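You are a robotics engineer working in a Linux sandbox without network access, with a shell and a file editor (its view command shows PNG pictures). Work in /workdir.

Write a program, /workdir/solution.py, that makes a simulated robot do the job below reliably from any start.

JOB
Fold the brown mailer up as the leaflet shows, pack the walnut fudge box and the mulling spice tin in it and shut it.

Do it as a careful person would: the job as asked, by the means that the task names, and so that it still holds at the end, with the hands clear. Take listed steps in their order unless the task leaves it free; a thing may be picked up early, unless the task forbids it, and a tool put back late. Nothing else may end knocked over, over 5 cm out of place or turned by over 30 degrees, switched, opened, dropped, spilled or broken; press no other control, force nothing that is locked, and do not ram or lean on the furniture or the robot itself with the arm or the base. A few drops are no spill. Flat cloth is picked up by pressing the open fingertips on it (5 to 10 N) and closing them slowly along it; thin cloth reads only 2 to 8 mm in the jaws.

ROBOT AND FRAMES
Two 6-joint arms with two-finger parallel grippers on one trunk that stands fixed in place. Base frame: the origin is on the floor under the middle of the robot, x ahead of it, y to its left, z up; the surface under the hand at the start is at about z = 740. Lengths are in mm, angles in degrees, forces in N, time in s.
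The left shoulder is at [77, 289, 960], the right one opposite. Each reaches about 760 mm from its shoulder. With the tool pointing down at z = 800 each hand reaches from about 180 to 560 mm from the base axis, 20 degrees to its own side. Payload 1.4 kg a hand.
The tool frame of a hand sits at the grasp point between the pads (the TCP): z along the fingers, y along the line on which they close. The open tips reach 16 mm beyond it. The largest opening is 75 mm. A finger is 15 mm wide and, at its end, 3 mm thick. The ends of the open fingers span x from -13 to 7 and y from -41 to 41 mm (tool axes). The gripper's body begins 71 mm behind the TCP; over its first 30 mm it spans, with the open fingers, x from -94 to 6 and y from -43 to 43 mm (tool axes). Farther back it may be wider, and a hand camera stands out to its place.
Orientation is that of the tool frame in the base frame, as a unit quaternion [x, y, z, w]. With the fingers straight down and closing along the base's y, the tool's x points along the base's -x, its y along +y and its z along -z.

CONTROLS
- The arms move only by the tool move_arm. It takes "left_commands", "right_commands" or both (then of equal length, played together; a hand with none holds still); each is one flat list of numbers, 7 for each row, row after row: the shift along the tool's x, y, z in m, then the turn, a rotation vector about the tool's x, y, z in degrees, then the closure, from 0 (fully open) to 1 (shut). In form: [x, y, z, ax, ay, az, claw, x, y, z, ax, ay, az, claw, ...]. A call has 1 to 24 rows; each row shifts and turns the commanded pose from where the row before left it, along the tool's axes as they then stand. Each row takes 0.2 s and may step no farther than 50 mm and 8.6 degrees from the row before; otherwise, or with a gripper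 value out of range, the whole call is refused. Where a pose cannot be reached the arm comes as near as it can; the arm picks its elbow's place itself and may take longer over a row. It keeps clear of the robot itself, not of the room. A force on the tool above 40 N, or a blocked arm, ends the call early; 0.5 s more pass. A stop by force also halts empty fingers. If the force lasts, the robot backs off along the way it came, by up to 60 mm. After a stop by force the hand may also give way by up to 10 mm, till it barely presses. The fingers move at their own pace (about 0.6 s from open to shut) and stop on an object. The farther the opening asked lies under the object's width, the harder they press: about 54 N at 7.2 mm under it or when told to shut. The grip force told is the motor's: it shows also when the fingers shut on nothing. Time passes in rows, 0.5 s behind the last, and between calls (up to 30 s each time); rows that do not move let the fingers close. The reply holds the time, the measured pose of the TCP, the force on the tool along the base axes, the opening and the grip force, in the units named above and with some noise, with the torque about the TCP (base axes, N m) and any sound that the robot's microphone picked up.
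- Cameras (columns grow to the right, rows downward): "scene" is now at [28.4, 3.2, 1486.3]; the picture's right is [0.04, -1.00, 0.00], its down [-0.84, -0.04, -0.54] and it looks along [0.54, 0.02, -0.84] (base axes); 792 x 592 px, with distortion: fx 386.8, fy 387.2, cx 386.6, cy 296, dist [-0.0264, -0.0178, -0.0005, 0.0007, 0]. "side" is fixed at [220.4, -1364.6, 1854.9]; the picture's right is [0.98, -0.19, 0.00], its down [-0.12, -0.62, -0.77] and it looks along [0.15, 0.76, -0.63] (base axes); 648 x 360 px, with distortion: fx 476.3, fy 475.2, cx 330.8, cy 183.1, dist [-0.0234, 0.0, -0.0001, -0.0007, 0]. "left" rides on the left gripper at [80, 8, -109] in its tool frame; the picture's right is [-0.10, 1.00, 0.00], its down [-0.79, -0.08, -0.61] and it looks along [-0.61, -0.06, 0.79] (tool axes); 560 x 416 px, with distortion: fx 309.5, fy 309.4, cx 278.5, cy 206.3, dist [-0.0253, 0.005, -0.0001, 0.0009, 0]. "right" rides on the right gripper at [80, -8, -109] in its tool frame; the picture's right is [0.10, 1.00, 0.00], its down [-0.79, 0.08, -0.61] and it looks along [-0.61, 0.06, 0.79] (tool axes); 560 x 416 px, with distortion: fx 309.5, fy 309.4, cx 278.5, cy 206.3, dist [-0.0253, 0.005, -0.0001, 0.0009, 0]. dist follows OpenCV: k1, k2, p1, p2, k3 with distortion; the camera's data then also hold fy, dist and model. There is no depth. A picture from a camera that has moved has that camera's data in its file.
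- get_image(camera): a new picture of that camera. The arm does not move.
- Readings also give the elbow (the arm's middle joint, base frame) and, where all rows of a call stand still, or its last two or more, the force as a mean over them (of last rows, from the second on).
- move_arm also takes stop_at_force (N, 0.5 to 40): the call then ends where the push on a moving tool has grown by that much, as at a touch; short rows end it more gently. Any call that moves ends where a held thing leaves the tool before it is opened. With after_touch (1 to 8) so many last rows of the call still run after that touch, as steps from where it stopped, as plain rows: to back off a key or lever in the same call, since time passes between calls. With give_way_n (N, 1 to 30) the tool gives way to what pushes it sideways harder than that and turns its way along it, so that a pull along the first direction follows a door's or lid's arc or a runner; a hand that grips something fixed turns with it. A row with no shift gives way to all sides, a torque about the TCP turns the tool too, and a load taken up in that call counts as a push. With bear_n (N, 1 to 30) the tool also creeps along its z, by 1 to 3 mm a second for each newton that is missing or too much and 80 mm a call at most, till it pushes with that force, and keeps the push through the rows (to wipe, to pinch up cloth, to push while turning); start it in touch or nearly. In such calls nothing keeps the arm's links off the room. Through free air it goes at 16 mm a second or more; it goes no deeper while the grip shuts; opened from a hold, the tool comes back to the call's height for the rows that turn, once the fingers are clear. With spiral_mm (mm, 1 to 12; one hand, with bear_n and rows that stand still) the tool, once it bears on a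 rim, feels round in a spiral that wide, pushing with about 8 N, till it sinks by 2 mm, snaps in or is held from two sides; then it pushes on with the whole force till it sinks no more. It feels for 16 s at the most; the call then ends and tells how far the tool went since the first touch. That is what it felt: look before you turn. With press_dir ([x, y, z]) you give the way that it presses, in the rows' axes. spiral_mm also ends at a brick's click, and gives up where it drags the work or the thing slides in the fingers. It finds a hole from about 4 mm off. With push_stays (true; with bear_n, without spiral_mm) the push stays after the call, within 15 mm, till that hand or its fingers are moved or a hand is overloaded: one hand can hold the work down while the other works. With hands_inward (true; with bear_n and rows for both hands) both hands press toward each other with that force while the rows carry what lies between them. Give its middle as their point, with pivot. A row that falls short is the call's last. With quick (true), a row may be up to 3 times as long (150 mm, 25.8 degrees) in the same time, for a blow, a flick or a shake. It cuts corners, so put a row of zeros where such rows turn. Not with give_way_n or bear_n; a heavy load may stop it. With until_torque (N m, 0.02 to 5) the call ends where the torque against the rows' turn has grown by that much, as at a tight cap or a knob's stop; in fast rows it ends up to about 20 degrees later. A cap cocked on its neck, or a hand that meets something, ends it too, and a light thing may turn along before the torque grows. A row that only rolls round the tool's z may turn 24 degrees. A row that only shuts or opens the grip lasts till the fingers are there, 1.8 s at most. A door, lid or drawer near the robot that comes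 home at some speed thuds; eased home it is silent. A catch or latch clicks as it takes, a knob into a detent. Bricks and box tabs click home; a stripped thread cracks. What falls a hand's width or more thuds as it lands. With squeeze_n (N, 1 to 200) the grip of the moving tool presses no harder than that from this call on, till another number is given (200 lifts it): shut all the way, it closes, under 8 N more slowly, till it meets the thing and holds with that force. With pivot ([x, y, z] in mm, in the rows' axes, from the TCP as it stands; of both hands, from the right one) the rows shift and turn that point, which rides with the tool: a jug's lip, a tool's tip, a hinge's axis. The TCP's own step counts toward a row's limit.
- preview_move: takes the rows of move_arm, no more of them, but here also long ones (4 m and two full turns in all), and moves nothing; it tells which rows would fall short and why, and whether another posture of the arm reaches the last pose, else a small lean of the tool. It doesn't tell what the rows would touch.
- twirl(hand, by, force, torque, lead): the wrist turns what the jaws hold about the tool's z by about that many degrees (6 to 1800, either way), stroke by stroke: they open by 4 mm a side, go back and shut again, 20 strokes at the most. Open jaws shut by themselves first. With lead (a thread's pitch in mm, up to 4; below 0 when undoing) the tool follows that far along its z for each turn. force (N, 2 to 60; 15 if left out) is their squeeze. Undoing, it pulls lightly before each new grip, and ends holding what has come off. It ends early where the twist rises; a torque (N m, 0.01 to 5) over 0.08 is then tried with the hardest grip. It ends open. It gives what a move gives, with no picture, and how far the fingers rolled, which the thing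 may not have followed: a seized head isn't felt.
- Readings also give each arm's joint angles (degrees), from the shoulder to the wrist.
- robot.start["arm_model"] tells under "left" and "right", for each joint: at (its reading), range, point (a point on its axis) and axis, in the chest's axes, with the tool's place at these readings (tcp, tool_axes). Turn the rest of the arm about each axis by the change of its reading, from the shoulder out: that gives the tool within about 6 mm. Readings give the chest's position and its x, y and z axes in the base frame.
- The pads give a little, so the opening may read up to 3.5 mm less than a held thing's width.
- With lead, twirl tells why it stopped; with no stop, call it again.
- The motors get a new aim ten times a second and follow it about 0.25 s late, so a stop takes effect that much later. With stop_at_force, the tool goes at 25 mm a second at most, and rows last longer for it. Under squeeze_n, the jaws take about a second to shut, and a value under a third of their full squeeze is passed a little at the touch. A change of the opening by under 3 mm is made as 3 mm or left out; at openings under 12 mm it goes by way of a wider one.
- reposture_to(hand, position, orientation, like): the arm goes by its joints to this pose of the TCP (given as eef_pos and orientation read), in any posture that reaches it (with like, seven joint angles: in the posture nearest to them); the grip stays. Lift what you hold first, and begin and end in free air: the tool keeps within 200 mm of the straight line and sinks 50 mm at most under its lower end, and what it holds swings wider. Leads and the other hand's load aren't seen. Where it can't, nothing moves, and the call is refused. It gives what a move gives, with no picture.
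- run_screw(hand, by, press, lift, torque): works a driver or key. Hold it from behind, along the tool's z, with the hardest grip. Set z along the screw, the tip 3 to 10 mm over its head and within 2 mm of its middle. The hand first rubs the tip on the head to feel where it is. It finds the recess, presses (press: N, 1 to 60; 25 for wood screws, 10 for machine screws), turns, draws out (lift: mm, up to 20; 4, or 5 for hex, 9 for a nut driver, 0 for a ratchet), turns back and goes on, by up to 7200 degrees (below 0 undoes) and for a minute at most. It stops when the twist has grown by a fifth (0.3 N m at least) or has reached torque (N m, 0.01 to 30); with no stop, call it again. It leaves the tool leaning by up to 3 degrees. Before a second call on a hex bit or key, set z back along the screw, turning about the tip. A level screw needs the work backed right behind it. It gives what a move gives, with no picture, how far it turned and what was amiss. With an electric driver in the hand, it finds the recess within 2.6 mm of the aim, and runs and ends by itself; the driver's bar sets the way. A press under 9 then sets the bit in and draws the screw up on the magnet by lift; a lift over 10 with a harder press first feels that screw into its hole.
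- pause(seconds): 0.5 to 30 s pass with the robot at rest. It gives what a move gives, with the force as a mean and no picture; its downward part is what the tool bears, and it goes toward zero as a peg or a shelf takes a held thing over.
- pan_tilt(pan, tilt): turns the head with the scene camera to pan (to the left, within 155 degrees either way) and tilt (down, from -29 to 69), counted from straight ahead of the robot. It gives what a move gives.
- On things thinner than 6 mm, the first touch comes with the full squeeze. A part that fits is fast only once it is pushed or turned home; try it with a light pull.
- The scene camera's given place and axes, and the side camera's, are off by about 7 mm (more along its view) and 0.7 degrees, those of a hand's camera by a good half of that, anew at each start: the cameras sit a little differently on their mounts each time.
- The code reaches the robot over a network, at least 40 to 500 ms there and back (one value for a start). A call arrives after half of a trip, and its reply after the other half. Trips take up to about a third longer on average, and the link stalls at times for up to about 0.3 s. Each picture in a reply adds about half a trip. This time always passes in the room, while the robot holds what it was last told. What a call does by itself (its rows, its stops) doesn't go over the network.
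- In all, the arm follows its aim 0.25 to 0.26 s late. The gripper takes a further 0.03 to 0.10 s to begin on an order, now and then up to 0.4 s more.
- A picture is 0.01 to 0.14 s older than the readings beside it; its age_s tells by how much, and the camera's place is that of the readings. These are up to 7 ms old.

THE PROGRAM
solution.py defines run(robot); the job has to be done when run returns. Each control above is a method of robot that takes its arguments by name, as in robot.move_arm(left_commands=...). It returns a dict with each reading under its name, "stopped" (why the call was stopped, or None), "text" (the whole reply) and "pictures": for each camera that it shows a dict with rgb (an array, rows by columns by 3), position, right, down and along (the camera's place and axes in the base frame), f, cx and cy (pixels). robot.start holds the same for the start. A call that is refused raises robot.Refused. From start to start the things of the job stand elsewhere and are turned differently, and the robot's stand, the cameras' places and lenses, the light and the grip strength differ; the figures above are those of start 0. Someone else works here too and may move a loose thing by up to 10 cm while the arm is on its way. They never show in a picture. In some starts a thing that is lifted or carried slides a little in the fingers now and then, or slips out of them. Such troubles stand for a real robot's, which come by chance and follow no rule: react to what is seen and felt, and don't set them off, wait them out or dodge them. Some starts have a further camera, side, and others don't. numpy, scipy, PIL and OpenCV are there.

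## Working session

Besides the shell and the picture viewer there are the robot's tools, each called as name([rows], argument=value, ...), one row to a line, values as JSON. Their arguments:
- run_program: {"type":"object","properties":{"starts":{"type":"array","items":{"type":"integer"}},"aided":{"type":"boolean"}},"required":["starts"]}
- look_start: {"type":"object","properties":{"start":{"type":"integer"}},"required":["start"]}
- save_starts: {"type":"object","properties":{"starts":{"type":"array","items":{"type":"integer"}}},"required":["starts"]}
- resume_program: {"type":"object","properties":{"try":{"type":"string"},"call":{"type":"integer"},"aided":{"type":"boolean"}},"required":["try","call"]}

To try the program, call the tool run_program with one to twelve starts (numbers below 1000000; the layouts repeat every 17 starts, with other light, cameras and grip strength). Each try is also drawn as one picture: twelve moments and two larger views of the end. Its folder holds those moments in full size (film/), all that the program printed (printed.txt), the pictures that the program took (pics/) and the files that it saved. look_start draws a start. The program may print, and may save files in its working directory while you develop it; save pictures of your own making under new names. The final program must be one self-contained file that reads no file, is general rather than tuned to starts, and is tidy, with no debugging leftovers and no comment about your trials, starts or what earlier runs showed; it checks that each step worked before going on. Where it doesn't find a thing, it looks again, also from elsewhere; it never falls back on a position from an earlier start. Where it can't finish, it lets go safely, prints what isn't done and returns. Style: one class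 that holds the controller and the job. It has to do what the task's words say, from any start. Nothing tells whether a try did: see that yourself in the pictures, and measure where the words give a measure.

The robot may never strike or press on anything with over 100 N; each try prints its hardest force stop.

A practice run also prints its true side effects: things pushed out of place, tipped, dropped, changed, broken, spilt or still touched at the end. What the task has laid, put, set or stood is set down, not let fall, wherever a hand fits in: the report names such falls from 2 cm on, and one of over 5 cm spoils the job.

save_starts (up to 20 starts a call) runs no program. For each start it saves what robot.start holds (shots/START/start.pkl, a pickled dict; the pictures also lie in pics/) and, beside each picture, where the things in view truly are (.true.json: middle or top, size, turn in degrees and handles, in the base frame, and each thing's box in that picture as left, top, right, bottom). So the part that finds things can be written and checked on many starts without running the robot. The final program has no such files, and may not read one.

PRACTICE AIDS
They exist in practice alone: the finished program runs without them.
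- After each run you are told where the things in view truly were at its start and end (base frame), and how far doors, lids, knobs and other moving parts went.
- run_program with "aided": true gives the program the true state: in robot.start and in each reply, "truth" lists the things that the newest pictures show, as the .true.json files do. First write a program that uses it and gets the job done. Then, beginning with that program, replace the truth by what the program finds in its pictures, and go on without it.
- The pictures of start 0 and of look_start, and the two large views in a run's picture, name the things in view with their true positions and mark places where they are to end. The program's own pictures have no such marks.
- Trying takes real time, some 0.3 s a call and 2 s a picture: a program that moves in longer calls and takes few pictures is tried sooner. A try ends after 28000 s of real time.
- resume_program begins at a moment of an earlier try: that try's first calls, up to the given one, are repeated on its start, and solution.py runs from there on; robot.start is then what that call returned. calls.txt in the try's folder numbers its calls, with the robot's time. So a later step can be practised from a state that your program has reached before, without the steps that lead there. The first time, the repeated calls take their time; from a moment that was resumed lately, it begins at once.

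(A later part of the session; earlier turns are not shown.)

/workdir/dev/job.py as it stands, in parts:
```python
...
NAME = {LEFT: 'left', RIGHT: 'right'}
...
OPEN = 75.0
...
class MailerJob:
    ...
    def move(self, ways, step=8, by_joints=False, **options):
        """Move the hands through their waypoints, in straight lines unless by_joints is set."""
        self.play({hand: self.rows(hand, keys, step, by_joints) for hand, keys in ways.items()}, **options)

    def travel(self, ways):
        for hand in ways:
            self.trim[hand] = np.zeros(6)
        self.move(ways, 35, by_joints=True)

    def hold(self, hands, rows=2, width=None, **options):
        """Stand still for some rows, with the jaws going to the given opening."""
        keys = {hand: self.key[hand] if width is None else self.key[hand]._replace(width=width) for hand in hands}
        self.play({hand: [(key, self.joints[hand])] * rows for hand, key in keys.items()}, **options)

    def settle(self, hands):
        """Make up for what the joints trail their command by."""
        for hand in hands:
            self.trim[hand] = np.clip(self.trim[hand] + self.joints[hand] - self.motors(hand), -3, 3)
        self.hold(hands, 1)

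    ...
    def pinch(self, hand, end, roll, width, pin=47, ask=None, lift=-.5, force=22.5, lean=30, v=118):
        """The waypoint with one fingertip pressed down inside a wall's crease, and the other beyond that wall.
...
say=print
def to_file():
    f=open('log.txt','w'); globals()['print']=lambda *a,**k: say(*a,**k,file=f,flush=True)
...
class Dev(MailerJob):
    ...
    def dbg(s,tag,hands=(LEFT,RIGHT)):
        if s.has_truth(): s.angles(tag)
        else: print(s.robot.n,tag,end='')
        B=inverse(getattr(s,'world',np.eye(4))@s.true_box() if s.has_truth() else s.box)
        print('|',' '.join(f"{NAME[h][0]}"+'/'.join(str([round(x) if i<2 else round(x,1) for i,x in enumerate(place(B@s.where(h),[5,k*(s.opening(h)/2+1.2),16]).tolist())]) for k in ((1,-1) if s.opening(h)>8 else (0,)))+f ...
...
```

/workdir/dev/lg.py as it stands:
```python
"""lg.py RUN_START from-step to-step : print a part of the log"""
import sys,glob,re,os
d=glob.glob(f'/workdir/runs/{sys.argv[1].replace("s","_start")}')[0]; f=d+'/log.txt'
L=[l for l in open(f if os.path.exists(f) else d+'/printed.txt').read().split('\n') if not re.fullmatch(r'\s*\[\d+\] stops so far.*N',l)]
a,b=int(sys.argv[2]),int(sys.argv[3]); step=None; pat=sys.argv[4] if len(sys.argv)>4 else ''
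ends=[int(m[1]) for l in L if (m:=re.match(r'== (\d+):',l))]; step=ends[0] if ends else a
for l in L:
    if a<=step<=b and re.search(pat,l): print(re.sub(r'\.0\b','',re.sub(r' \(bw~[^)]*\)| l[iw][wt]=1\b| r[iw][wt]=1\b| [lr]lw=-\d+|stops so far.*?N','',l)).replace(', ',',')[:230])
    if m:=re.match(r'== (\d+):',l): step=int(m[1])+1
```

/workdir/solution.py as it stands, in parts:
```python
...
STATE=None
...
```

```bash
cd /workdir; cat src/2_see.py
```

```text
    # ---------------------------------------------------------------- pictures

    @staticmethod
    def given_pose(picture):
        axes = np.column_stack([picture['right'], picture['down'], picture['along']])
        return pose(picture['position'], nearest_rotation(axes))

    def look(self, hand=None):
        """A picture from a hand's camera, or else the head's, with the camera's true pose."""
        name = NAME.get(hand, 'scene')
        reply = self.robot.get_image(camera=name)
        self.reply, picture = {**self.reply, **reply}, dict(reply['pictures'][name])
        if hand:
            picture['pose'] = self.where(hand) @ self.mount[hand] @ twist(self.error[hand][11:17])
        else:
            picture['pose'] = self.given_pose(picture) @ self.scene_fix
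        return self.develop(picture)

    def develop(self, picture):
        """Add a picture's colours relative to the table's, and maps of how light, brown, red and pale it is."""
        smooth = gaussian_filter(picture['rgb'].astype(np.float32), (.7, .7, 0)) + 6
        points = grid(np.arange(200, 640, 10), np.arange(-600, 601, 10), [TABLE])
        colours = np.stack([self.sample(picture, smooth[..., k], points) for k in range(3)], -1)
        colours = colours[colours[:, 1] > .6 * np.percentile(colours[colours[:, 1] > 0, 1], 80)]
        warmth = colours[:, 0] / colours[:, 1]
        red, green, blue = np.moveaxis(smooth / np.median(colours[warmth <= np.percentile(warmth, 40)], 0), -1, 0)
        picture.update(light=(red + green + blue) / 3, tint=red - blue, red=np.log(red / green) / .5,
                       brown=np.clip(np.log(red / blue) / .14 - .7, 0, 1), pale=np.log(blue) / .16)
        return picture

    @staticmethod
    def project(picture, points, camera=None):
        local = place(inverse(picture['pose'] if camera is None else camera), points)
        x, y = np.moveaxis(local[..., :2] / np.maximum(local[..., 2:], 1e-3), -1, 0)
        k1, k2, p1, p2 = picture.get('dist', [0] * 4)[:4]
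        r2 = np.minimum(x * x + y * y, 2.5)
        gain = 1 + k1 * r2 + k2 * r2 * r2
        column = (x * gain + 2 * p1 * x * y + p2 * (r2 + 2 * x * x)) * picture['f'] + picture['cx']
        row = (y * gain + p1 * (r2 + 2 * y * y) + 2 * p2 * x * y) * picture.get('fy', picture['f']) + picture['cy']
        return np.stack([column, row], -1)

    def sample(self, picture, values, points):
        """A map's values where the picture shows the points, and zero for points out of view."""
        pixels = self.project(picture, points)
        return map_coordinates(values, [pixels[..., 1], pixels[..., 0]], order=1)

    def search(self, picture, values, outline, outward, start, reach, swing, inset=0, steps=(9, 3, 1)):
        """The pose on the table, near the start, at which a map falls most across an outline, and the least fall.

        The outline has a row of points for each of its sides."""
        for step in steps:
            margin, pitch = 2 + step * .6, np.degrees(step / np.linalg.norm(outline[..., :2], axis=-1).mean())
            shifts, found = grid(*[np.arange(-(reach // step), reach // step + 1) * step] * 2, [0]), []
            for yaw in np.arange(-(swing // pitch), swing // pitch + 1) * pitch:
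                at = start @ pose([0, 0, 0], rz(yaw))
                inside, outside = (self.sample(picture, values, place(at, outline + outward * way) + shifts[:, None, None])
                                   for way in (-max(margin, inset), margin))
                falls = np.tanh(inside - outside).mean(-1)
                scores = falls.min(1) + falls.mean(1)
                found.append((scores.max(), pose(shifts[scores.argmax()]) @ at, falls[scores.argmax()].min()))
            _, start, fall = max(found, key=lambda entry: entry[0])
            reach, swing = step * 1.4, pitch * 1.4
        return start, fall

    def spot_thing(self, picture, thing, near, reach):
        """A thing's likeliest pose within reach of a given one, and how clearly it shows there, up to 1.

        From close by, a frame printed on it is the better mark, since the hand's shadow does not hide it."""
        outward = np.array([[[1, 0, 0]], [[-1, 0, 0]], [[0, 1, 0]], [[0, -1, 0]]])
        outline = outward + np.cross(outward, [0, 0, 1]) * np.linspace(-.75, .75, 7)[:, None]
        if thing.frame and np.linalg.norm((picture['pose'] - near)[:3, 3]) < 260:
            light = np.log(picture['light'])
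            ink = maximum_filter(grey_closing(light, 7) - light, 5) / .25
            outline = outline * [thing.length / 2 - thing.frame - 3, thing.width / 2 - thing.frame - 3, 0]
            return self.search(picture, ink, outline + [0, 0, thing.height], -outward, near, reach, 45, 3, (2, 1))
        outline = outline * [thing.length / 2, thing.width / 2, 0] + outward * (thing.height - thing.level) / 2.5
        return self.search(picture, picture[thing.look], outline + [0, 0, thing.level], outward, near, reach, 90, 13)

    def card_edges(self, picture, camera, points, outward, reach):
        """Where brown gives way to the table near each point: pixels, their normals, and which count."""
        pixels = self.project(picture, points, camera)
        across = self.project(picture, points + outward, camera) - pixels
        along = self.project(picture, points + np.cross(outward, points - camera[:3, 3]) / 300, camera) - pixels
        along /= np.linalg.norm(along, axis=1)[:, None] + 1e-9
        across -= along * (across * along).sum(1)[:, None]
        across /= np.linalg.norm(across, axis=1)[:, None] + 1e-9
        steps = np.arange(-reach - 4, reach + 4.1, .5)
        probes = pixels[:, None] + across[:, None] * steps[:, None]
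        light, tint = (map_coordinates(picture[name], [probes[..., 1], probes[..., 0]], order=1, mode='nearest')
                       for name in ('light', 'tint'))
        fall = np.roll(tint, 2, 1) - np.roll(tint, -2, 1)
        sharp = fall / (np.roll(light, 4, 1) + .15)
        sharp[:, :8] = sharp[:, -8:] = 0
        index, best = np.arange(len(points)), np.clip(sharp.argmax(1), 8, len(steps) - 9)
        before, peak, after = (sharp[index, best + k] for k in (-1, 0, 1))
        offset = steps[best] + np.clip(.25 * (before - after) / np.minimum(before - 2 * peak + after, -1e-6), -.5, .5)
        size = picture['rgb'].shape[1::-1]
        good = (place(inverse(camera), points)[:, 2] > 20) & ((pixels > 4) & (pixels < np.array(size) - 5)).all(1)
        good &= (peak > .07) & (light[index, best + 8] > .35 * light[index, best - 6]) & (light[index, best - 6] > .15)
        return pixels + across * offset[:, None], across, good

    def sight_blank(self, picture, reaches=(36, 28, 20, 12, 6, 3, 3)):
        """The camera's pose in the flat blank's frame, the weight of that fit, and its count of edge points."""
        camera = inverse(self.box) @ picture['pose']
        _, points, outward = silhouette(camera[:3, 3], {}, 4)
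        for reach in reaches:
            edges, across, good = self.card_edges(picture, camera, points, outward, reach)

            def misses(x):
                pixels = self.project(picture, points[good], camera @ twist(x))
                return np.r_[((pixels - edges[good]) * across[good]).sum(1), x * np.repeat([.02, .07], 3)]

            fit = least_squares(misses, np.zeros(6), loss='cauchy', f_scale=max(.5, reach / 6))
            camera = camera @ twist(fit.x)
        slopes = np.column_stack([(misses(step) - misses(0 * step)) / 1e-3 for step in np.eye(6) * 1e-3])
        spread = np.linalg.inv(slopes.T @ slopes) * 1.5 ** 2 + np.diag(np.repeat([.3, .09], 3) ** 2)
        matched = np.abs(fit.fun[:-6]) < 1
        return camera, np.linalg.cholesky(np.linalg.inv(spread)).T, matched.sum() * (matched.sum() > .6 * good.sum())

    def spot_mailer(self, picture, near, reach, swing):
        """The mailer's rough pose, within a reach and a swing of a given one."""
        numbers, flat, outward = silhouette(place(inverse(near), picture['pose'][:3, 3]), self.folds, 30)
        points = on_panels(self.folds, numbers, flat)
        return self.search(picture, picture['brown'], points[None], outward[None], near, reach, swing)[0]

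    def fit_mailer(self, picture, box, reaches=(6, 4, 2.5, 2)):
        """The mailer's pose and folds that put its outline on the picture's edges, and the share that fits."""
        folds = dict(self.folds)
        free = [key for key in folds if key[0] in ('back', 'lid', 'tuck', 'wing')]
        for reach in reaches:
            camera = inverse(box) @ picture['pose']
            numbers, flat, outward = silhouette(camera[:3, 3], folds, 5)
            edges, across, good = self.card_edges(picture, camera, on_panels(folds, numbers, flat), outward, reach)

            def misses(x):
                points = place(pose([*x[:2], 0], rz(x[2])), on_panels({**folds, **dict(zip(free, x[3:]))}, numbers, flat))
                off = ((self.project(picture, points, camera) - edges) * across).sum(1)
                return np.r_[off[good], x[:3] / 20, (x[3:] - [self.folds[key] for key in free]) / 8]

            fit = least_squares(misses, np.r_[0, 0, 0, [folds[key] for key in free]], loss='cauchy',
                                f_scale=max(.6, reach / 4), ftol=1e-4)
            box, folds = box @ pose([*fit.x[:2], 0], rz(fit.x[2])), {**folds, **dict(zip(free, fit.x[3:]))}
        return box, folds, (np.abs(fit.fun[:good.sum()]) < 1).sum() / len(good)

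    def best_folds(self, picture, choices):
        """Of several changes to the folds, the one whose panels best explain the picture's colour and shading."""
        eye, swept = place(inverse(self.box), picture['pose'][:3, 3]), []
        frames = [panel_frames({**self.folds, **choice}) for choice in choices]
        for key in frames[0]:
            if not all(np.allclose(frames[0][key], other[key]) for other in frames):
                swept += [place(other[key], np.pad(panel_corners(*key), ((0, 0), (0, 1)))) for other in frames]
        swept = np.vstack(swept)
        swept = eye + (swept - eye) * (eye[2] / (eye[2] - swept[:, 2:]))
        low, high = swept.min(0) - 8, swept.max(0) + 8
        pitch = max(1.5, np.sqrt(np.prod((high - low)[:2]) / 6000))
        points = grid(np.arange(low[0], high[0], pitch), np.arange(low[1], high[1], pitch), [0])
        brown, light = (self.sample(picture, picture[name], place(self.box, points)) for name in ('brown', 'light'))
        shade, costs = np.log(light + .1), []
        for choice in choices:
            panels = panels_met(eye, points, {**self.folds, **choice})
            uneven = [np.minimum(np.abs(shade[panels == k] - np.median(shade[panels == k])), .6).sum()
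                      for k in np.unique(panels[panels >= 0])]
            costs.append(np.abs(brown - (panels >= 0)).sum() + sum(uneven))
        self.dbg_costs = np.array(costs) * pitch ** 2
        return choices[int(np.argmin(costs))]

    def peek(self, hand, target, distance=330):
        """A picture of a point from a hand's camera, taken from above and from the hand's own side."""
        for swing, lean in product((80, 55, 30, 0), (12, 0, -15)):
            axes = rz(-swing * hand) @ ry(-lean) @ DOWN
            camera = target - axes @ ry(14) @ self.mount[hand][:3, 2] * distance
            goal = pose(camera - axes @ self.mount[hand][:3, 3], axes)
            if place(goal, HULL)[:, 0].min() > 190 and self.reaches(hand, [goal], 4):
                self.travel({hand: [Key(goal, OPEN)] * 2})
                break
        picture = self.look(hand)
        self.park([hand])
        return picture

    def views(self, target):
        """Pictures of a point, from the head first, and then from each hand in turn."""
        yield self.look()
        for hand in sorted(NAME, key=lambda hand: -hand * target[1]):
            yield self.peek(hand, target)

    def find_blank(self):
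        """Find the flat blank, and use it to correct the pose of the head's camera."""
        for pan, tilt in (8, 60), (-20, 55), (30, 55):
            self.reply = self.robot.pan_tilt(pan=pan, tilt=tilt)
            picture = self.look()
            self.box = self.spot_mailer(picture, on_table(380, 0), 240, 75)
            camera, _, count = self.sight_blank(picture, (8, 5, 3, 3))
            if count > 200:
                self.scene_fix = inverse(self.given_pose(picture)) @ self.box @ camera
                self.bench = on_table(np.clip(380, self.box[0, 3] - 90, self.box[0, 3] + 75), 0)
                return
        raise Stuck('the blank is not in sight')

    def survey(self, *scans, views=None):
        """Find the mailer anew. Each scan lists changes to its folds, the expected one first; take over the one seen."""
        for scan in scans:
            self.folds.update(scan[0])
        for picture in views or self.views(self.box[:3, 3]):
            before = self.box, dict(self.folds)
            for near, reach, swing in (self.box, 125, 35), (self.home, 300, 90):
                self.box = near
                for _ in range(3):
                    self.box, fitted, share = self.fit_mailer(picture, self.spot_mailer(picture, self.box, reach, swing))
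                    folds = dict(self.folds)
                    for scan in scans:
                        self.folds.update(self.best_folds(picture, scan))
                    if folds == self.folds:
                        break
                self.dbg_survey(picture, fitted, share)
                if share > .5:
                    if self.folds['back', 0] > 30 and not any(map(self.locked, NAME)):
                        self.folds['back', 0] = fitted['back', 0] - 1
                    return
                self.box, self.folds = before[0], dict(before[1])
        raise Stuck('the mailer is not in sight')

    def approach(self, ways):
        """Bring the hands near the mailer, and make sure that it has not been moved meanwhile."""
        self.travel(ways)
        picture = self.look()
        there, _, share = self.fit_mailer(picture, self.spot_mailer(picture, self.box, 125, 35), (4, 2))
        if apart(there, self.box) > 12 and share > max(.3, self.fit_mailer(picture, self.box, (2,))[2] + .1):
            raise Stuck('the mailer has been moved')

    def find_thing(self, hand):
        """Find a hand's thing on the table, with the head's camera or else with that hand's."""
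        for target in None, (400, 350), (400, 520), (520, 300), (300, 250):
            picture = self.peek(hand, np.array([target[0], target[1] * hand, TABLE])) if target else self.look()
            at, clear = self.spot_thing(picture, THINGS[hand], on_table(410, 370 * hand), 260)
            self.dbg_thing(hand, at, clear)
            if clear > .62:
                self.things[hand] = at
                return
        raise Stuck(f'the {THINGS[hand].name} is not in sight')
```

```bash
cd /workdir; python3 dev/lg.py 064s5 12 16 | cut -c1-200 | head -90
```

```text
## pack the walnut fudge box
   thing left [364. 378.] clear 0.93 off[-2.   3.   2.5] z750 tilt0
   thing left [362. 385.] clear 0.89 off[ 0. -4.  1.] z750 tilt0
344 set  | l[38,6,22.3]/[-13,6,8.3] F[-1,1,0] w51 g12
348 true  survey 0.86 off[ 2.6 -1.5  0. ]
   thing left [416.6   2.5] clear 1.00 off[ 0.5  0.4 -0.4] z753 tilt0
   outside 0.63 [471. 612.]
   thing left [464. 617.] clear 0.62 off[615.  -47.  -10.2] z753 tilt0
   thing left [212. 205.] clear 0.56 off[203. 205. -52.] z753 tilt0
   thing left [309. 483.] clear 0.60 off[481.  108.  -50.7] z753 tilt0
   thing left [325. 339.] clear 0.34 off[337.   92.  -33.5] z753 tilt0
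   thing left [185. 237.] clear 0.52 off[235.  232.    4.5] z753 tilt0
pack the walnut fudge box: the walnut fudge box is not in sight
365 true  survey 0.86 off[ 2.6 -1.5  0. ]
   thing left [416.6   2.5] clear 1.00 off[ 0.5  0.4 -0.4] z753 tilt0
   outside 0.58 [457. 601.]
== 12: call 367 t=747.2 cpu=42
## pack the mulling spice tin
   thing right [ 359. -383.] clear 0.89 off[-2. -1.  1.] z749 tilt0
   thing right [ 361. -383.] clear 0.93 off[-4.  -1.1 -0.4] z749 tilt0
381 set  | r[-12,-9,28.4]/[38,-9,41.9] F[-1,-1,0] w50 g13
385 true  survey 0.86 off[ 2.4 -1.4 -0.1]
   thing right [413.4  -4.4] clear 0.61 off[ 0.4 -2.6 -6. ] z772 tilt0
   outside 0.08 [ 259. -602.]
== 13: call 387 t=779.8 cpu=44
## fold the left wing
   steady w=2.7 share 0.70 shift [ 2.  -0.9  0.1] off[ 2.4 -1.3  0. ]
399 bent box[395,-3,0,0] lid=5 tf=36 | l[30,43,216.5]/[25,43,201.5] F[-1,2,4] w14 g8
400 pushed lid=30 tf=32 | l[34,47,152.7]/[21,47,123.7] F[-2,0,5] w29 g1
400  l tip [ 21.7  45.5 139.8] err [ 4.   3.4 -0.3] rot [ 0.3 -0.3  1.6] F [-2.3  0.4  4.9] w 29.3 g 1.4
402 dwelt  | l[32,45,151.7]/[19,45,122.8] F[0,-1,1] w29 g2
404 free bw=91 lid=15 tf=20 | l[1,101,236.4]/[-21,100,196.1] F[1,-1,-1] w43 g0
407 wing box[399,-10,-3,0] liw=86 llw=22 lwt=95 lid=34 | l[55,65,122] F[1,12,4] w0 g42
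408 dwelt  | l[55,65,122] F[1,12,4] w0 g42
409 loose box[391,-3,2,0] llw=5 lid=18 | l[31,172,131.4] F[-1,0,-1] w0 g43
415 true box[392,-3,0,0] survey 0.84 off[ 3.  -0.1  0.4] tuck=50 wingL=95
== 14: call 416 t=852 cpu=47
## fold the right wing
   steady w=2.7 share 0.50 shift [ 0.9  0.7 -0.3] off[2.  0.6 0.1]
426 wing box[397,1,2,0] lid=34 rlw=17 tf=15 | r[54,-55,126.5] F[-4,-10,6] w0 g0
427 dwelt  | r[54,-55,126.5] F[-4,-10,6] w0 g0
428 loose box[390,-5,-2,0] lid=18 rlw=3 | r[32,-170,131.3] F[1,-1,-1] w0 g0
434 true  survey 0.50 off[ 2.5 -1.4  0.2] wingR=95
434 true  survey 0.50 off[ 2.5 -1.4  0.2]
437 true  survey 0.23 off[ 1.  -2.  -0.6] wingR=45
437 true  survey 0.24 off[ 0.9 -1.9 -0.5]
440 true  survey 0.25 off[ 0.4 -1.1 -0. ] wingR=-10
440 true  survey 0.17 off[-76.8  18.9 106.1] tuck=65 wingR=95
STUCK the mailer is not in sight
LOG 1:1 2:1 3:1 4:1 5:2 6:1 7:1 8:1 9:1 10:1 11:1 12:2 13:1 14:1 t 916
```

```bash
cd /workdir; python3 dev/lg.py 064s13 12 12 | cut -c1-180 | head -40; echo ------; python3 dev/lg.py 064s10 7 7 | cut -c1-180 | head -40
```

```text
## pack the walnut fudge box
   thing left [358. 381.] clear 0.92 off[ 1.9 -3.  -3.5] z750 tilt0
   thing left [360. 383.] clear 0.97 off[ 4.  -1.1 -2. ] z750 tilt0
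364 set  | l[35,8,22.2]/[-16,8,8.5] F[2,-4,1] w51 g11
368 true  survey 0.93 off[ 1.4 -0.2 -0.2]
   thing left [411.4   5.9] clear 1.00 off[ 0.  -1.6  0.7] z753 tilt0
   outside 0.71 [474. 616.]
   thing left [474. 616.] clear 0.70 off[-606.    92.8  -29.2] z753 tilt0
   thing left [447. 623.] clear 0.11 off[-614.4   66.2  -18.8] z753 tilt0
pack the walnut fudge box: the walnut fudge box is not where it was
378 true  survey 0.92 off[ 1.4 -0.1 -0.2]
   thing left [411.4   5.9] clear 1.00 off[-0.  -1.6 -0.6] z753 tilt0
   outside 0.69 [476. 616.]
   thing left [476. 616.] clear 0.69 off[-605.9   94.8  -23. ] z753 tilt0
   thing left [454. 620.] clear 0.24 off[-611.    73.1   -2.3] z753 tilt0
pack the walnut fudge box: the walnut fudge box is not in the jaws
393 true  survey 0.93 off[ 1.5 -0.2 -0.2]
   thing left [411.5   5.9] clear 1.00 off[-0.  -1.5 -0.6] z753 tilt0
   outside 0.65 [468. 624.]
GAVE UP
LOG 1:1 2:1 3:2 4:1 5:2 6:3 7:1 8:1 9:1 10:1 11:1 t 791.5

------
## fold the left ears in
   steady w=2.3 share 0.61 shift [-0.8  0.3  0.2] off[ 0.2  1.4 -0.6]
208 ear bw=62 fw=87 lbe=150 | l[42,62,22.2] F[-2,2,1] w0 g0
210 loose lbe=84 | l[36,177,66.4] F[2,0,-2] w0 g0
212 ear lfe=160 | l[-44,63,21.4] F[3,0,-3] w0 g0
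214 loose lfe=90 | l[-38,175,63.4] F[1,0,-2] w0 g0
220 true  survey 0.82 off[-0.   1.5 -0.5] front=86 beL=88
   steady w=2.3 share 0.63 shift [-2.5 -1.8  0.1] off[-0.4  2.   0.1]
232 ear box[400,4,0,0] lfe=160 | l[-45,64,21.6] F[2,0,-1] w0 g0
234 loose lfe=94 | l[-39,177,63.9] F[-2,-1,0] w0 g0
240 true  survey 0.83 off[-0.1  1.7  0.1] back=63
   steady w=2.3 share 0.61 shift [ 0.8  0.4 -0.1] off[-0.3  2.1  0. ]
250 ear lfe=160 | l[-45,63,21.3] F[1,0,-1] w0 g0
252 loose lfe=95 | l[-39,175,63.9] F[0,0,-1] w0 g0
258 true box[402,5,0,0] survey 0.82 off[-0.6  1.4  0. ]
GAVE UP
LOG 1:1 2:1 3:1 4:2 5:1 6:2 t 575.5
```

```bash
cd /workdir; ls runs | tail -32 | tr '\n' ' '; for s in 5 10 13; do echo "=== $s"; python3 dev/lg.py 064s$s 5 6 '##|up |deeper|top |edge|wall:' | cut -c1-190 | head -24; done
```

```text
049_start0 049_start14 049_start8 050_start14 050_start4 050_start8 051_start4 052_start9 053_start9 054_start4 055_start4 056_start4 057_start4 058_start4 059_start4 060_start4 061_start0 061_start11 061_start12 061_start14 061_start15 061_start8 062_start12 063_start12 064_start1 064_start10 064_start13 064_start2 064_start3 064_start5 064_start6 064_start7 === 5
## raise the back wall
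107 edge box[377,-9,-4,0] | l[125,115,0.6]/[49,114,3.3] F[3,1,6] w74 g0 r[54,-117,3.3]/[131,-116,0.5] F[3,-1,7] w75 g0
109 up  | l[109,117,23.9]/[56,115,1.2] F[-5,4,28] w55 g0 r[61,-118,0.6]/[114,-117,23.4] F[-5,-4,27] w55 g0
111 edge  | l[126,116,1.2]/[49,114,4.2] F[2,1,3] w75 g0 r[56,-117,3.8]/[133,-115,0.6] F[2,-1,4] w74 g0
113 up box[380,-10,-3,0] | l[111,115,26.8]/[59,114,3.5] F[-4,4,27] w55 g0 r[62,-116,1.7]/[116,-116,26] F[-4,-4,26] w57 g0
115 edge box[378,-10,-3,0] | l[131,116,1.1]/[54,115,3.7] F[4,1,4] w74 g0 r[61,-116,4.6]/[138,-114,3.1] F[4,0,4] w75 g0
117 up  | l[117,117,26.5]/[64,115,2.7] F[-4,4,25] w56 g0 r[73,-117,2.3]/[127,-116,26.4] F[-4,-4,28] w56 g0
119 edge box[375,-9,-3,0] | l[139,116,3.1]/[62,114,5.1] F[1,2,4] w75 g0 r[72,-116,5]/[149,-113,3.1] F[3,-1,5] w75 g0
121 up  | l[131,117,30.5]/[78,115,5.1] F[0,0,19] w56 g0 r[87,-116,4]/[140,-114,28.3] F[-2,-4,23] w56 g0
123 edge box[372,-9,-3,0] | l[147,118,3.5]/[69,115,5.7] F[3,1,3] w75 g0 r[81,-115,5]/[158,-112,3] F[-1,-2,3] w75 g0
125 up  | l[138,119,30.4]/[85,116,5] F[-1,2,19] w57 g0 r[96,-116,3.7]/[147,-113,27.5] F[-3,-4,25] w54 g0
127 edge box[370,-9,-3,0] | l[153,120,3.2]/[75,116,4.9] F[4,2,5] w75 g0 r[90,-114,4.5]/[167,-110,2.9] F[3,-2,5] w75 g1
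129 up  | l[142,121,29.8]/[89,117,4.3] F[-2,2,21] w57 g0 r[105,-115,3.7]/[158,-112,28.6] F[-3,-4,25] w57 g0
raise the back wall: a wall does not come off the table
142 edge box[366,-9,-3,0] | l[128,118,0.8]/[51,119,3.6] F[4,2,6] w75 g0 r[47,-118,3.8]/[124,-117,0.7] F[3,-2,4] w75 g0
144 up box[369,-9,-3,0] bw=23 rbe=15 | l[108,119,24.1]/[56,120,1.3] F[-5,4,27] w54 g0 r[55,-117,3.5]/[113,-118,31.1] F[0,-2,21] w61 g6
146 edge box[366,-9,-4,0] bw=3 rbe=0 | l[128,116,1]/[51,117,3.7] F[4,1,3] w75 g0 r[49,-116,3.6]/[127,-115,0.7] F[3,-2,6] w75 g0
148 up box[369,-9,-4,0] bw=26 rbe=10 | l[113,118,26.3]/[60,118,2.1] F[-4,5,26] w56 g7 r[56,-116,1.5]/[113,-117,28] F[-3,-2,26] w60 g7
149 deeper bw=23 rbe=16 | l[118,118,13.3]/[62,118,2.8] F[-3,4,26] w55 g14 r[56,-116,1.1]/[113,-116,27.7] F[-3,-2,25] w60 g6
150 deeper rbe=4 | l[117,118,13]/[61,118,2.6] F[-2,3,27] w55 g14 r[58,-116,1.3]/[118,-116,13] F[-2,-3,28] w59 g10
151 top bw=53 rbe=-3 | l[105,117,36.9]/[61,117,1.9] F[-11,9,28] w54 g16 r[63,-114,4.3]/[106,-115,40.1] F[-1,-2,18] w54 g15
## raise the front wall
177 edge box[374,-8,-4,0] | l[-50,89,6.8]/[-127,89,5.8] F[-1,0,2] w74 g0 r[-127,-88,1.3]/[-50,-89,3.9] F[-2,-1,2] w75 g0
179 up fw=29 | l[-61,91,4.4]/[-116,90,31.2] F[0,1,19] w59 g7 r[-117,-89,31.2]/[-54,-89,2.4] F[2,-2,23] w67 g7
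=== 10
## raise the back wall
113 edge box[372,14,1,0] | l[125,113,0.4]/[47,113,3.9] F[2,1,5] w75 g0 r[46,-116,4.5]/[123,-115,1.5] F[4,-2,4] w75 g0
115 up box[374,14,1,0] bw=24 lbe=11 | l[113,113,27.8]/[59,113,2.8] F[2,0,17] w57 g5 r[55,-117,2.8]/[107,-117,26.9] F[-3,-3,26] w55 g0
117 edge box[372,15,0,0] bw=4 lbe=-0 | l[125,110,0.4]/[48,110,3.8] F[2,2,4] w75 g0 r[47,-115,4.5]/[124,-113,1.5] F[3,-1,6] w75 g1
119 up box[374,15,1,0] bw=31 lbe=8 rbe=4 | l[112,110,26.1]/[55,110,0.9] F[-2,3,26] w60 g5 r[60,-115,4.7]/[112,-117,30.2] F[1,-1,16] w56 g5
120 deeper bw=7 lbe=1 rbe=0 | l[114,110,11.5]/[58,111,1.5] F[-1,3,25] w54 g0 r[61,-115,4.8]/[111,-117,30.1] F[0,0,17] w54 g0
122 edge box[373,16,-1,0] | l[124,110,0.6]/[47,110,3.8] F[4,1,6] w75 g1 r[48,-114,4.4]/[125,-113,1.5] F[3,-1,6] w75 g0
124 up bw=37 lbe=6 rbe=8 | l[112,110,25.4]/[55,110,0.8] F[-2,3,27] w59 g5 r[59,-116,5.3]/[111,-117,30.5] F[1,1,16] w55 g5
125 deeper bw=24 lbe=0 | l[119,110,12.8]/[59,110,1.9] F[0,3,24] w58 g8 r[61,-116,4.7]/[112,-117,30.3] F[1,1,17] w55 g6
126 deeper lbe=5 rbe=6 | l[119,110,12.6]/[59,110,1.7] F[1,3,24] w58 g8 r[62,-116,3.2]/[118,-117,15.9] F[0,-3,24] w55 g9
127 top bw=52 lbe=0 rbe=3 | l[107,107,39.4]/[63,108,3.7] F[0,1,18] w55 g13 r[61,-116,5]/[105,-116,42.3] F[0,0,13] w55 g16
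## raise the front wall
139 edge box[381,15,-1,0] | l[-47,81,5.1]/[-124,82,1.2] F[-2,2,5] w75 g1 r[-131,-81,1.6]/[-54,-82,4.9] F[-2,0,1] w75 g1
141 up box[379,15,-1,0] | l[-54,80,3.5]/[-107,84,27.1] F[2,-1,18] w56 g0 r[-114,-81,26.1]/[-61,-84,3.9] F[0,-2,21] w55 g0
143 edge box[381,16,-1,0] | l[-46,82,4.9]/[-124,85,1.4] F[-1,0,1] w75 g0 r[-131,-78,1.5]/[-54,-81,6] F[-2,-1,4] w75 g0
145 up  | l[-54,84,3.1]/[-106,88,25.9] F[2,1,20] w55 g0 r[-119,-77,26.6]/[-64,-81,3.7] F[1,-2,22] w57 g0
147 edge  | l[-45,81,5.4]/[-122,85,1.1] F[-2,0,2] w75 g0 r[-132,-77,1.6]/[-55,-80,5.9] F[-2,-1,2] w75 g1
149 up  | l[-54,83,3.5]/[-106,87,26.2] F[2,1,21] w55 g0 r[-115,-77,25.8]/[-63,-80,3.9] F[1,-2,19] w54 g0
151 edge box[385,16,-1,0] | l[-46,82,5.3]/[-123,87,1.1] F[-2,1,2] w75 g0 r[-137,-76,1.4]/[-60,-80,4.8] F[-2,-1,2] w75 g0
153 up  | l[-53,82,3.9]/[-106,88,26.3] F[2,0,18] w55 g0 r[-121,-76,25.7]/[-69,-82,3.7] F[2,-2,24] w55 g0
155 edge  | l[-45,83,4.8]/[-122,90,1] F[-1,1,6] w75 g0 r[-140,-71,1.3]/[-63,-78,5.2] F[-2,0,2] w75 g0
157 up  | l[-52,84,4]/[-105,91,26.6] F[3,-1,19] w55 g0 r[-126,-72,27.2]/[-72,-79,3.8] F[0,-2,22] w57 g0
159 edge box[388,16,-1,0] | l[-45,84,5.4]/[-122,92,1.4] F[-1,0,2] w75 g0 r[-146,-68,1.4]/[-69,-77,4.7] F[-2,0,2] w75 g0
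161 up  | l[-54,83,3.8]/[-107,92,27.3] F[2,0,19] w56 g0 r[-131,-69,25.8]/[-79,-78,4] F[1,-3,20] w54 g0
=== 13
## raise the back wall
130 edge box[356,2,-2,0] | l[130,119,1]/[53,118,3.9] F[3,2,6] w75 g0 r[46,-115,3.9]/[123,-114,0.7] F[3,-2,5] w75 g0
raise the back wall: a move was cut short (stopped in row 12 (left hand): the force on the tool passed its limit at 44 N (the readings are from after the stop); the commanded pose is now the
144 edge bw=2 | l[121,119,0.9]/[44,120,4.7] F[3,1,3] w75 g0 r[42,-122,3.8]/[119,-123,0.4] F[4,-2,6] w75 g1
146 up box[359,2,-2,0] bw=30 lbe=7 rbe=11 | l[110,122,30.5]/[51,121,3.8] F[-1,2,23] w63 g7 r[48,-123,3.5]/[109,-124,31.5] F[2,-1,16] w65 g5
147 deeper bw=28 lbe=1 rbe=14 | l[115,121,15.2]/[52,121,2.7] F[2,2,23] w62 g7 r[48,-123,3.4]/[109,-124,31.3] F[3,0,16] w65 g6
148 deeper bw=25 lbe=10 rbe=0 | l[115,121,15.2]/[54,121,2.7] F[2,2,21] w60 g11 r[54,-123,3.6]/[115,-124,16.3] F[1,-1,19] w60 g8
149 top box[355,3,-4,0] bw=52 lbe=13 | l[101,122,40.5]/[57,122,5.2] F[3,-2,9] w55 g14 r[60,-122,4.1]/[105,-121,38.9] F[4,2,10] w54 g15
## raise the front wall
163 edge box[366,2,-3,0] | l[-55,91,5.8]/[-132,92,4.4] F[0,-1,0] w75 g0 r[-132,-85,4]/[-54,-86,4.9] F[-1,0,1] w75 g0
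165 up box[362,2,-3,0] lfe=2 | l[-62,96,2.7]/[-114,96,26.6] F[2,0,19] w55 g0 r[-114,-87,28.3]/[-61,-87,3.3] F[2,0,18] w56 g0
167 edge box[374,-1,-4,0] lfe=0 | l[-67,91,5.1]/[-144,89,3] F[-2,2,3] w75 g0 r[-139,-86,2.4]/[-62,-84,3.7] F[-3,-2,3] w75 g0
169 up box[370,-2,-5,1] bw=69 | l[-74,93,2.8]/[-128,91,27.2] F[3,2,24] w57 g0 r[-120,-87,28.2]/[-66,-85,2.6] F[3,-3,21] w57 g0
171 edge box[378,-2,-4,0] fw=2 | l[-74,90,6]/[-151,88,4.8] F[0,0,2] w75 g0 r[-147,-87,4.2]/[-69,-85,4.8] F[-2,0,0] w75 g0
173 up box[373,-2,-4,1] | l[-78,93,4.5]/[-131,91,28.5] F[3,1,17] w56 g0 r[-126,-87,27.7]/[-74,-86,3.8] F[2,-1,18] w55 g0
175 edge box[381,-3,-4,1] | l[-80,90,4.8]/[-157,88,4.2] F[-3,1,3] w75 g0 r[-154,-84,3.7]/[-76,-82,3.8] F[-3,0,4] w75 g0
raise the front wall: a move was cut short (out of reach)
raise the front wall: a move was cut short (stopped in row 21 (left hand): the force on the tool passed its limit at 48 N (the readings are from after the stop); the commanded pose is now th
199 edge box[364,-16,-1,0] bw=67 | l[-45,85,5.9]/[-122,86,1.8] F[-1,1,6] w75 g0 r[-122,-82,1.1]/[-45,-83,5.4] F[-2,-1,5] w75 g0
201 up fw=31 | l[-51,86,4]/[-114,85,32.1] F[0,2,21] w66 g6 r[-114,-82,31.7]/[-52,-83,3.4] F[0,-1,22] w66 g7
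202 deeper  | l[-54,85,3.8]/[-117,85,16.5] F[0,3,25] w61 g9 r[-114,-82,31.7]/[-52,-83,3.5] F[0,-2,22] w66 g7
203 deeper  | l[-54,84,3.9]/[-116,85,16.4] F[-2,3,26] w61 g9 r[-116,-82,16.7]/[-57,-81,4] F[0,-2,20] w58 g14
204 top fw=55 | l[-57,84,5]/[-105,84,37.5] F[-2,0,15] w56 g13 r[-106,-82,37.8]/[-58,-83,4.7] F[-2,1,14] w56 g11
```

```bash
cd /workdir; cat dev/s4.py; cat dev/mk.sh; for s in 1 2 3 7; do grep -h "^== 4:" runs/064_start$s/log.txt; done
cat > dev/x1.py <<'E'
def run(robot):
    to_file(); s=Dev(robot,STATE)
    try:
      for end in 1,-1:
        def keys(*stages,lean=30):
            return {hand: [s.pinch(hand, end, *numbers, v=116 if end > 0 else 84, lean=lean, **options) for *numbers, options in stages] for hand in NAME}
        free=dict(force=0); pin=47 if end>0 else 50
        s.travel(keys((-4,OPEN,pin,dict(free,lift=70)),(-4,OPEN,pin,dict(free,lift=10))))
        for S,lean,F in (4,30,22),(6,30,22),(4,12,22),(6,12,22),(3,30,22),(5,30,26),(5,20,18):
            print('##',end,S,lean,F)
            try:
                s.move(keys((-4,OPEN,pin,dict(free,lift=7)),(-4,OPEN,pin,dict(free,lift=7)),lean=lean),8); s.settle(NAME)
                s.move(keys((-4,OPEN,pin,dict(free,lift=1)),(-4,OPEN,pin,dict(force=14)),(-4,OPEN,pin,dict(force=F)),lean=lean),4)
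                s.dbg('down')
                t=s.robot.t
                s.move(keys((-3.5,72,pin,dict(ask=59,force=F)),(-3,70,pin,dict(ask=59,force=F)),lean=lean),4,squeeze_n=S)
                s.dbg('closing'); s.hold(NAME,5); s.dbg(f'closed {s.robot.t-t:.1f}')
                s.move(keys((3,69,pin,dict(ask=59,force=F)),(10,68,pin,dict(ask=59,force=F)),lean=lean),4)
                s.dbg('ten')
                s.move(keys((0,69,pin,dict(ask=59,force=F)),(-3,OPEN,pin,dict(force=8)),(-4,OPEN,pin,dict(free,lift=0)),(-4,OPEN,pin,dict(free,lift=7)),lean=lean),6,squeeze_n=20)
            except Stuck as e: print(e)
            for h in NAME: s.trim[h]=np.zeros(6)
        s.move(keys((-4,OPEN,pin,dict(free,lift=70))),20)
    except Exception: import traceback; say(traceback.format_exc()[-600:])
E
dev/mk.sh dev/x1.py runs/064_start1/state_4.txt
```

```text
def run(robot):
    to_file(); Dev(robot,STATE).go(LAST)
#!/bin/bash
# usage: mk.sh experiment.py [state file]
cd /workdir; cat src/[0-8]*.py dev/harness.py > solution.py
if [ -n "$2" ]; then echo "STATE='$(cat $2)'" >> solution.py; else echo "STATE=None" >> solution.py; fi
cat $1 >> solution.py; cat src/[0-8]*.py dev/harness.py > dev/job.py; python3 -c "import ast;ast.parse(open('solution.py').read())"
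== 4: call 103 t=195.5 cpu=18
== 4: call 104 t=221.6 cpu=18
== 4: call 126 t=290.0 cpu=22
== 4: call 124 t=231.2 cpu=21
```

resume_program(try="064_start1", call=103, aided=true)

```text
start 1: the program ran to its end; ended at 340 s after 86 calls; force stops 2, the hardest at 43 N; side effects: none; picture: runs/065_start1/film.png
truly, at the start (base frame, mm): brown mailer middle [370.0, 121.0, 741.0], turned -83.0 degrees; walnut fudge box middle [399.0, 478.0, 750.0], turned -88.0 degrees; brown mailer inside top [374.0, 121.0, 743.0], turned -83.0 degrees; mulling spice tin middle [443.0, -190.0, 749.0], turned -102.0 degrees; brown mailer right front ear middle [297.0, -10.0, 741.0], turned to -0.0 degrees (shut 90.0, open 0.0); brown mailer left inner wall middle [345.0, 319.0, 741.0], turned to 0.0 degrees (shut 90.0, open 0.0); brown mailer left wall top middle [350.0, 285.0, 741.0], turned to 0.0 degrees (shut 90.0, open 0.0); brown mailer right wall top middle [391.0, -43.0, 741.0], turned to 0.0 degrees (shut 90.0, open 0.0); brown mailer right outer wall middle [387.0, -8.0, 741.0], turned to -0.0 degrees (shut 90.0, open 0.0); brown mailer right inner wall middle [395.0, -77.0, 741.0], turned to 0.0 degrees (shut 90.0, open 0.0); brown mailer left outer wall middle [354.0, 250.0, 741.0], turned to -0.0 degrees (shut 90.0, open 0.0); brown mailer front wall middle [281.0, 110.0, 741.0], turned to 0.0 degrees (shut 90.0, open 0.0); brown mailer left back ear middle [444.0, 252.0, 741.0], turned to 0.0 degrees (shut 90.0, open 0.0); brown mailer left front ear middle [267.0, 230.0, 741.0], turned to -0.0 degrees (shut 90.0, open 0.0); brown mailer right back ear middle [474.0, 12.0, 741.0], turned to 0.0 degrees (shut 90.0, open 0.0); brown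 mailer left lid wing middle [535.0, 253.0, 741.0], turned to 0.0 degrees (shut 90.0, open 0.0)
truly, at the end (base frame, mm): brown mailer middle [378.0, 22.0, 742.0], turned -88.0 degrees; walnut fudge box middle [399.0, 478.0, 750.0], turned -88.0 degrees; brown mailer inside top [382.0, 22.0, 743.0], turned -88.0 degrees; mulling spice tin middle [357.0, -377.0, 749.0], turned 180.0 degrees; brown mailer right front ear middle [293.0, -102.0, 742.0], turned to 0.0 degrees (shut 90.0, open 0.0); brown mailer left front ear middle [284.0, 140.0, 742.0], turned to 0.1 degrees (shut 90.0, open 0.0); brown mailer front wall middle [287.0, 19.0, 741.0], turned to 0.0 degrees (shut 90.0, open 0.0); brown mailer right outer wall middle [382.0, -108.0, 742.0], turned to 0.0 degrees (shut 90.0, open 0.0); brown mailer left outer wall middle [373.0, 152.0, 742.0], turned to 0.0 degrees (shut 90.0, open 0.0); brown mailer right wall top middle [384.0, -143.0, 742.0], turned to 0.3 degrees (shut 90.0, open 0.0); brown mailer left wall top middle [371.0, 187.0, 742.0], turned to 0.2 degrees (shut 90.0, open 0.0); brown mailer right inner wall middle [385.0, -177.0, 742.0], turned to 0.0 degrees (shut 90.0, open 0.0); brown mailer left inner wall middle [370.0, 221.0, 742.0], turned to 0.0 degrees (shut 90.0, open 0.0); brown mailer right back ear middle [471.0, -96.0, 742.0], turned to 0.6 degrees (shut 90.0, open 0.0); brown mailer left back ear middle [462.0, 146.0, 742.0], turned to 0.8 degrees (shut 90.0, open 0.0); brown mailer back wall middle [468.0, 25.0, 742.0], turned to 0.0 degrees (shut 90.0, open 0.0)
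truly, parts that move: brown mailer right front ear turns from 90 (shut) to 0 (open) degrees: -0 at the start, -0 to -0 on the way, 0 at the end; brown mailer left inner wall turns from 90 (shut) to 0 (open) degrees: 0 at the start, 0 to 0 on the way, 0 at the end; brown mailer left wall top turns from 90 (shut) to 0 (open) degrees: 0 at the start, 0 to 0.2 on the way, 0.2 at the end; brown mailer right wall top turns from 90 (shut) to 0 (open) degrees: 0 at the start, 0 to 0.3 on the way, 0.3 at the end; brown mailer right outer wall turns from 90 (shut) to 0 (open) degrees: -0 at the start, -0 to -0 on the way, 0 at the end; brown mailer right inner wall turns from 90 (shut) to 0 (open) degrees: 0 at the start, 0 to 0 on the way, 0 at the end; brown mailer left outer wall turns from 90 (shut) to 0 (open) degrees: -0 at the start, -0 to 0.2 on the way, 0 at the end; brown mailer front wall turns from 90 (shut) to 0 (open) degrees: 0 at the start, 0 to 12.5 on the way, 0 at the end
```

```bash
cd /workdir; cat runs/065_start1/log.txt | grep -v closing | sed 's/\.0\b//g' | cut -c1-175
```

```text
## 1 4 30 22
107 down box[376, 22, 2, 0] | l[123,118,-0.7]/[47,119,3.8] F[-5,2,28] w74 g0 r[49,-118,3]/[126,-115,-1] F[-6,-2,28] w74 g0
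109 closed 2.8  | l[119,117,0.2]/[51,118,2.7] F[-1,1,23] w66 g7 r[55,-116,2.1]/[119,-116,-0.1] F[2,-2,25] w61 g14
110 ten bw=12 lbe=7 rbe=5 | l[117,117,15.6]/[51,117,2.8] F[1,3,24] w65 g4 r[57,-116,2.6]/[118,-116,14.6] F[1,-2,25] w59 g11
## 1 6 30 22
114 down bw=-0 lbe=1 rbe=1 | l[123,119,-0.6]/[47,119,3.3] F[-6,2,28] w74 g0 r[48,-117,3.3]/[125,-115,-1.4] F[-5,-2,27] w74 g0
116 closed 2.9  | l[118,118,0.5]/[56,117,2.5] F[2,2,21] w59 g12 r[53,-117,2.1]/[118,-116,-0.7] F[2,-1,24] w62 g6
117 ten bw=12 lbe=6 rbe=5 | l[116,118,14.8]/[56,117,2.6] F[1,3,22] w59 g10 r[54,-117,2.5]/[117,-116,14.2] F[2,-2,23] w62 g3
## 1 4 12 22
121 down bw=0 lbe=1 rbe=1 | l[126,117,-0.7]/[50,117,4] F[-4,-1,26] w74 g0 r[48,-117,3.6]/[124,-118,-0.5] F[-4,1,26] w74 g0
123 closed 2.9  | l[120,116,0.5]/[57,116,2.3] F[3,-2,22] w60 g13 r[50,-117,1.8]/[118,-118,-0.6] F[3,1,23] w66 g6
124 ten bw=11 lbe=6 rbe=6 | l[118,116,14.6]/[57,115,2.5] F[1,0,22] w60 g9 r[56,-116,3.1]/[117,-117,15.8] F[1,1,21] w60 g5
## 1 6 12 22
128 down bw=0 lbe=0 rbe=1 | l[125,117,-0.8]/[48,118,3.5] F[-5,0,25] w74 g0 r[46,-118,3.8]/[123,-119,-0.6] F[-6,0,25] w74 g0
130 closed 3  | l[119,116,-0.9]/[51,116,1.5] F[2,0,24] w66 g4 r[54,-116,1.8]/[116,-118,0.2] F[4,1,23] w60 g13
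131 ten bw=13 lbe=4 rbe=5 | l[118,115,15.8]/[54,115,2.8] F[2,1,22] w63 g8 r[56,-116,3]/[116,-117,15.8] F[2,0,21] w59 g10
## 1 3 30 22
135 down box[376, 22, 2, 0] bw=-0 lbe=1 rbe=0 | l[126,118,-0.2]/[50,119,3.3] F[-5,2,27] w74 g0 r[51,-117,2.2]/[127,-115,-1.3] F[-4,-2,28] w74 g0
137 closed 3.4  | l[121,116,-0.2]/[51,117,2.3] F[0,1,24] w68 g4 r[48,-117,1.9]/[117,-117,-0.5] F[3,-2,24] w66 g7
138 ten bw=12 lbe=6 rbe=8 | l[118,116,15.2]/[56,116,2.8] F[1,2,22] w61 g9 r[49,-116,2.7]/[116,-117,15.6] F[0,-2,26] w66 g4
## 1 5 30 26
142 down bw=-0 lbe=0 rbe=0 | l[122,118,-2.1]/[46,119,2.4] F[-6,3,29] w74 g0 r[45,-120,1]/[122,-117,-3.8] F[-4,-2,29] w74 g0
144 closed 2.9  | l[118,116,-1]/[50,117,1.6] F[1,2,25] w66 g7 r[50,-118,1.6]/[117,-119,-0.9] F[4,-2,27] w64 g6
145 ten bw=13 lbe=7 rbe=7 | l[117,115,14.5]/[50,116,1.1] F[0,4,27] w66 g5 r[50,-118,1.7]/[116,-118,14.7] F[2,-2,27] w64 g3
## 1 5 20 18
149 down bw=-0 lbe=1 rbe=0 | l[123,115,-0.7]/[46,116,4.2] F[-5,1,23] w74 g0 r[45,-119,4.4]/[122,-119,0] F[-3,0,23] w74 g0
151 closed 3  | l[119,115,1]/[58,115,2.7] F[1,1,18] w59 g10 r[49,-116,2.4]/[118,-117,0.3] F[3,2,22] w67 g8
152 ten bw=13 lbe=4 rbe=7 | l[118,115,15.7]/[58,114,3.4] F[3,0,16] w58 g8 r[49,-115,3.4]/[117,-116,16.9] F[3,0,19] w66 g5
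## -1 4 30 22
158 down bw=0 lbe=1 rbe=1 | l[-56,88,1.3]/[-133,87,-2.2] F[6,5,31] w74 g0 r[-134,-83,-1.4]/[-57,-86,1.8] F[7,-3,29] w74 g0
160 closed 3  | l[-62,87,0.1]/[-127,85,-1.7] F[-3,2,28] w62 g3 r[-125,-86,-1.8]/[-60,-86,-0.2] F[-1,-3,29] w62 g7
161 ten fw=12 | l[-61,86,3.4]/[-121,85,14.4] F[-2,2,25] w58 g11 r[-121,-86,14.6]/[-58,-86,2.6] F[-2,-2,25] w62 g4
## -1 6 30 22
  [165] stopped in row 5 (right hand):  at 42 N 
a move was cut short (stopped in row 5 (right hand): the force on the tool passed its limit at 42 N (the readings are from after the stop); the commanded pose is now the measu
## -1 4 12 22
  [166] left hand out of reach, approached as far as the arm can: row 4 (row 4: the arm would meet the other arm; short by 3 mm and 5 degrees)
a move was cut short (out of reach)
## -1 6 12 22
  [167] left hand out of reach, approached as far as the arm can: row 1 (row 1: the arm would meet the other arm; short by 5 mm and 5 degrees) | right hand out of reach, appro
a move was cut short (out of reach)
## -1 3 30 22
170 down fw=0 | l[-59,88,1.1]/[-135,86,-2.3] F[4,8,34] w74 g0 r[-137,-88,-1.5]/[-60,-89,1.3] F[6,-3,28] w74 g0
172 closed 3  | l[-64,88,-0.4]/[-128,86,-2] F[-4,5,31] w62 g4 r[-127,-88,-0.8]/[-63,-88,0.7] F[-2,-2,24] w62 g3
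173 ten  | l[-62,87,1.1]/[-121,86,12.5] F[-1,2,27] w58 g0 r[-121,-88,14.1]/[-62,-88,2.5] F[-1,0,25] w58 g0
## -1 5 30 26
177 down  | l[-56,88,1.9]/[-132,86,-1.6] F[4,4,24] w74 g0 r[-132,-86,-1.4]/[-56,-88,1.6] F[5,-3,32] w74 g0
179 closed 3.4  | l[-59,88,0.1]/[-127,87,-1.7] F[-2,0,24] w65 g5 r[-130,-87,-1.4]/[-56,-88,0.3] F[-2,-3,31] w72 g4
180 ten fw=12 | l[-61,88,1.7]/[-123,87,14.1] F[-2,1,25] w60 g11 r[-123,-90,12.4]/[-59,-90,0.1] F[-2,-1,28] w62 g12
  [181] stopped in row 9 (right hand):  at 43 N 
a move was cut short (stopped in row 9 (right hand): the force on the tool passed its limit at 43 N (the readings are from after the stop); the commanded pose is now the measu
## -1 5 20 18
184 down fw=0 | l[-55,86,3.9]/[-132,85,-1] F[5,2,27] w74 g0 r[-129,-83,0.1]/[-53,-83,4.3] F[5,0,28] w74 g0
186 closed 2.8  | l[-58,85,3.3]/[-126,83,0.6] F[-3,1,25] w66 g6 r[-123,-84,1.1]/[-55,-84,3.5] F[-2,0,26] w66 g3
187 ten  | l[-59,85,3.4]/[-118,85,13.6] F[-1,-1,14] w57 g0 r[-115,-84,15]/[-55,-84,4.4] F[-1,1,16] w58 g0
```

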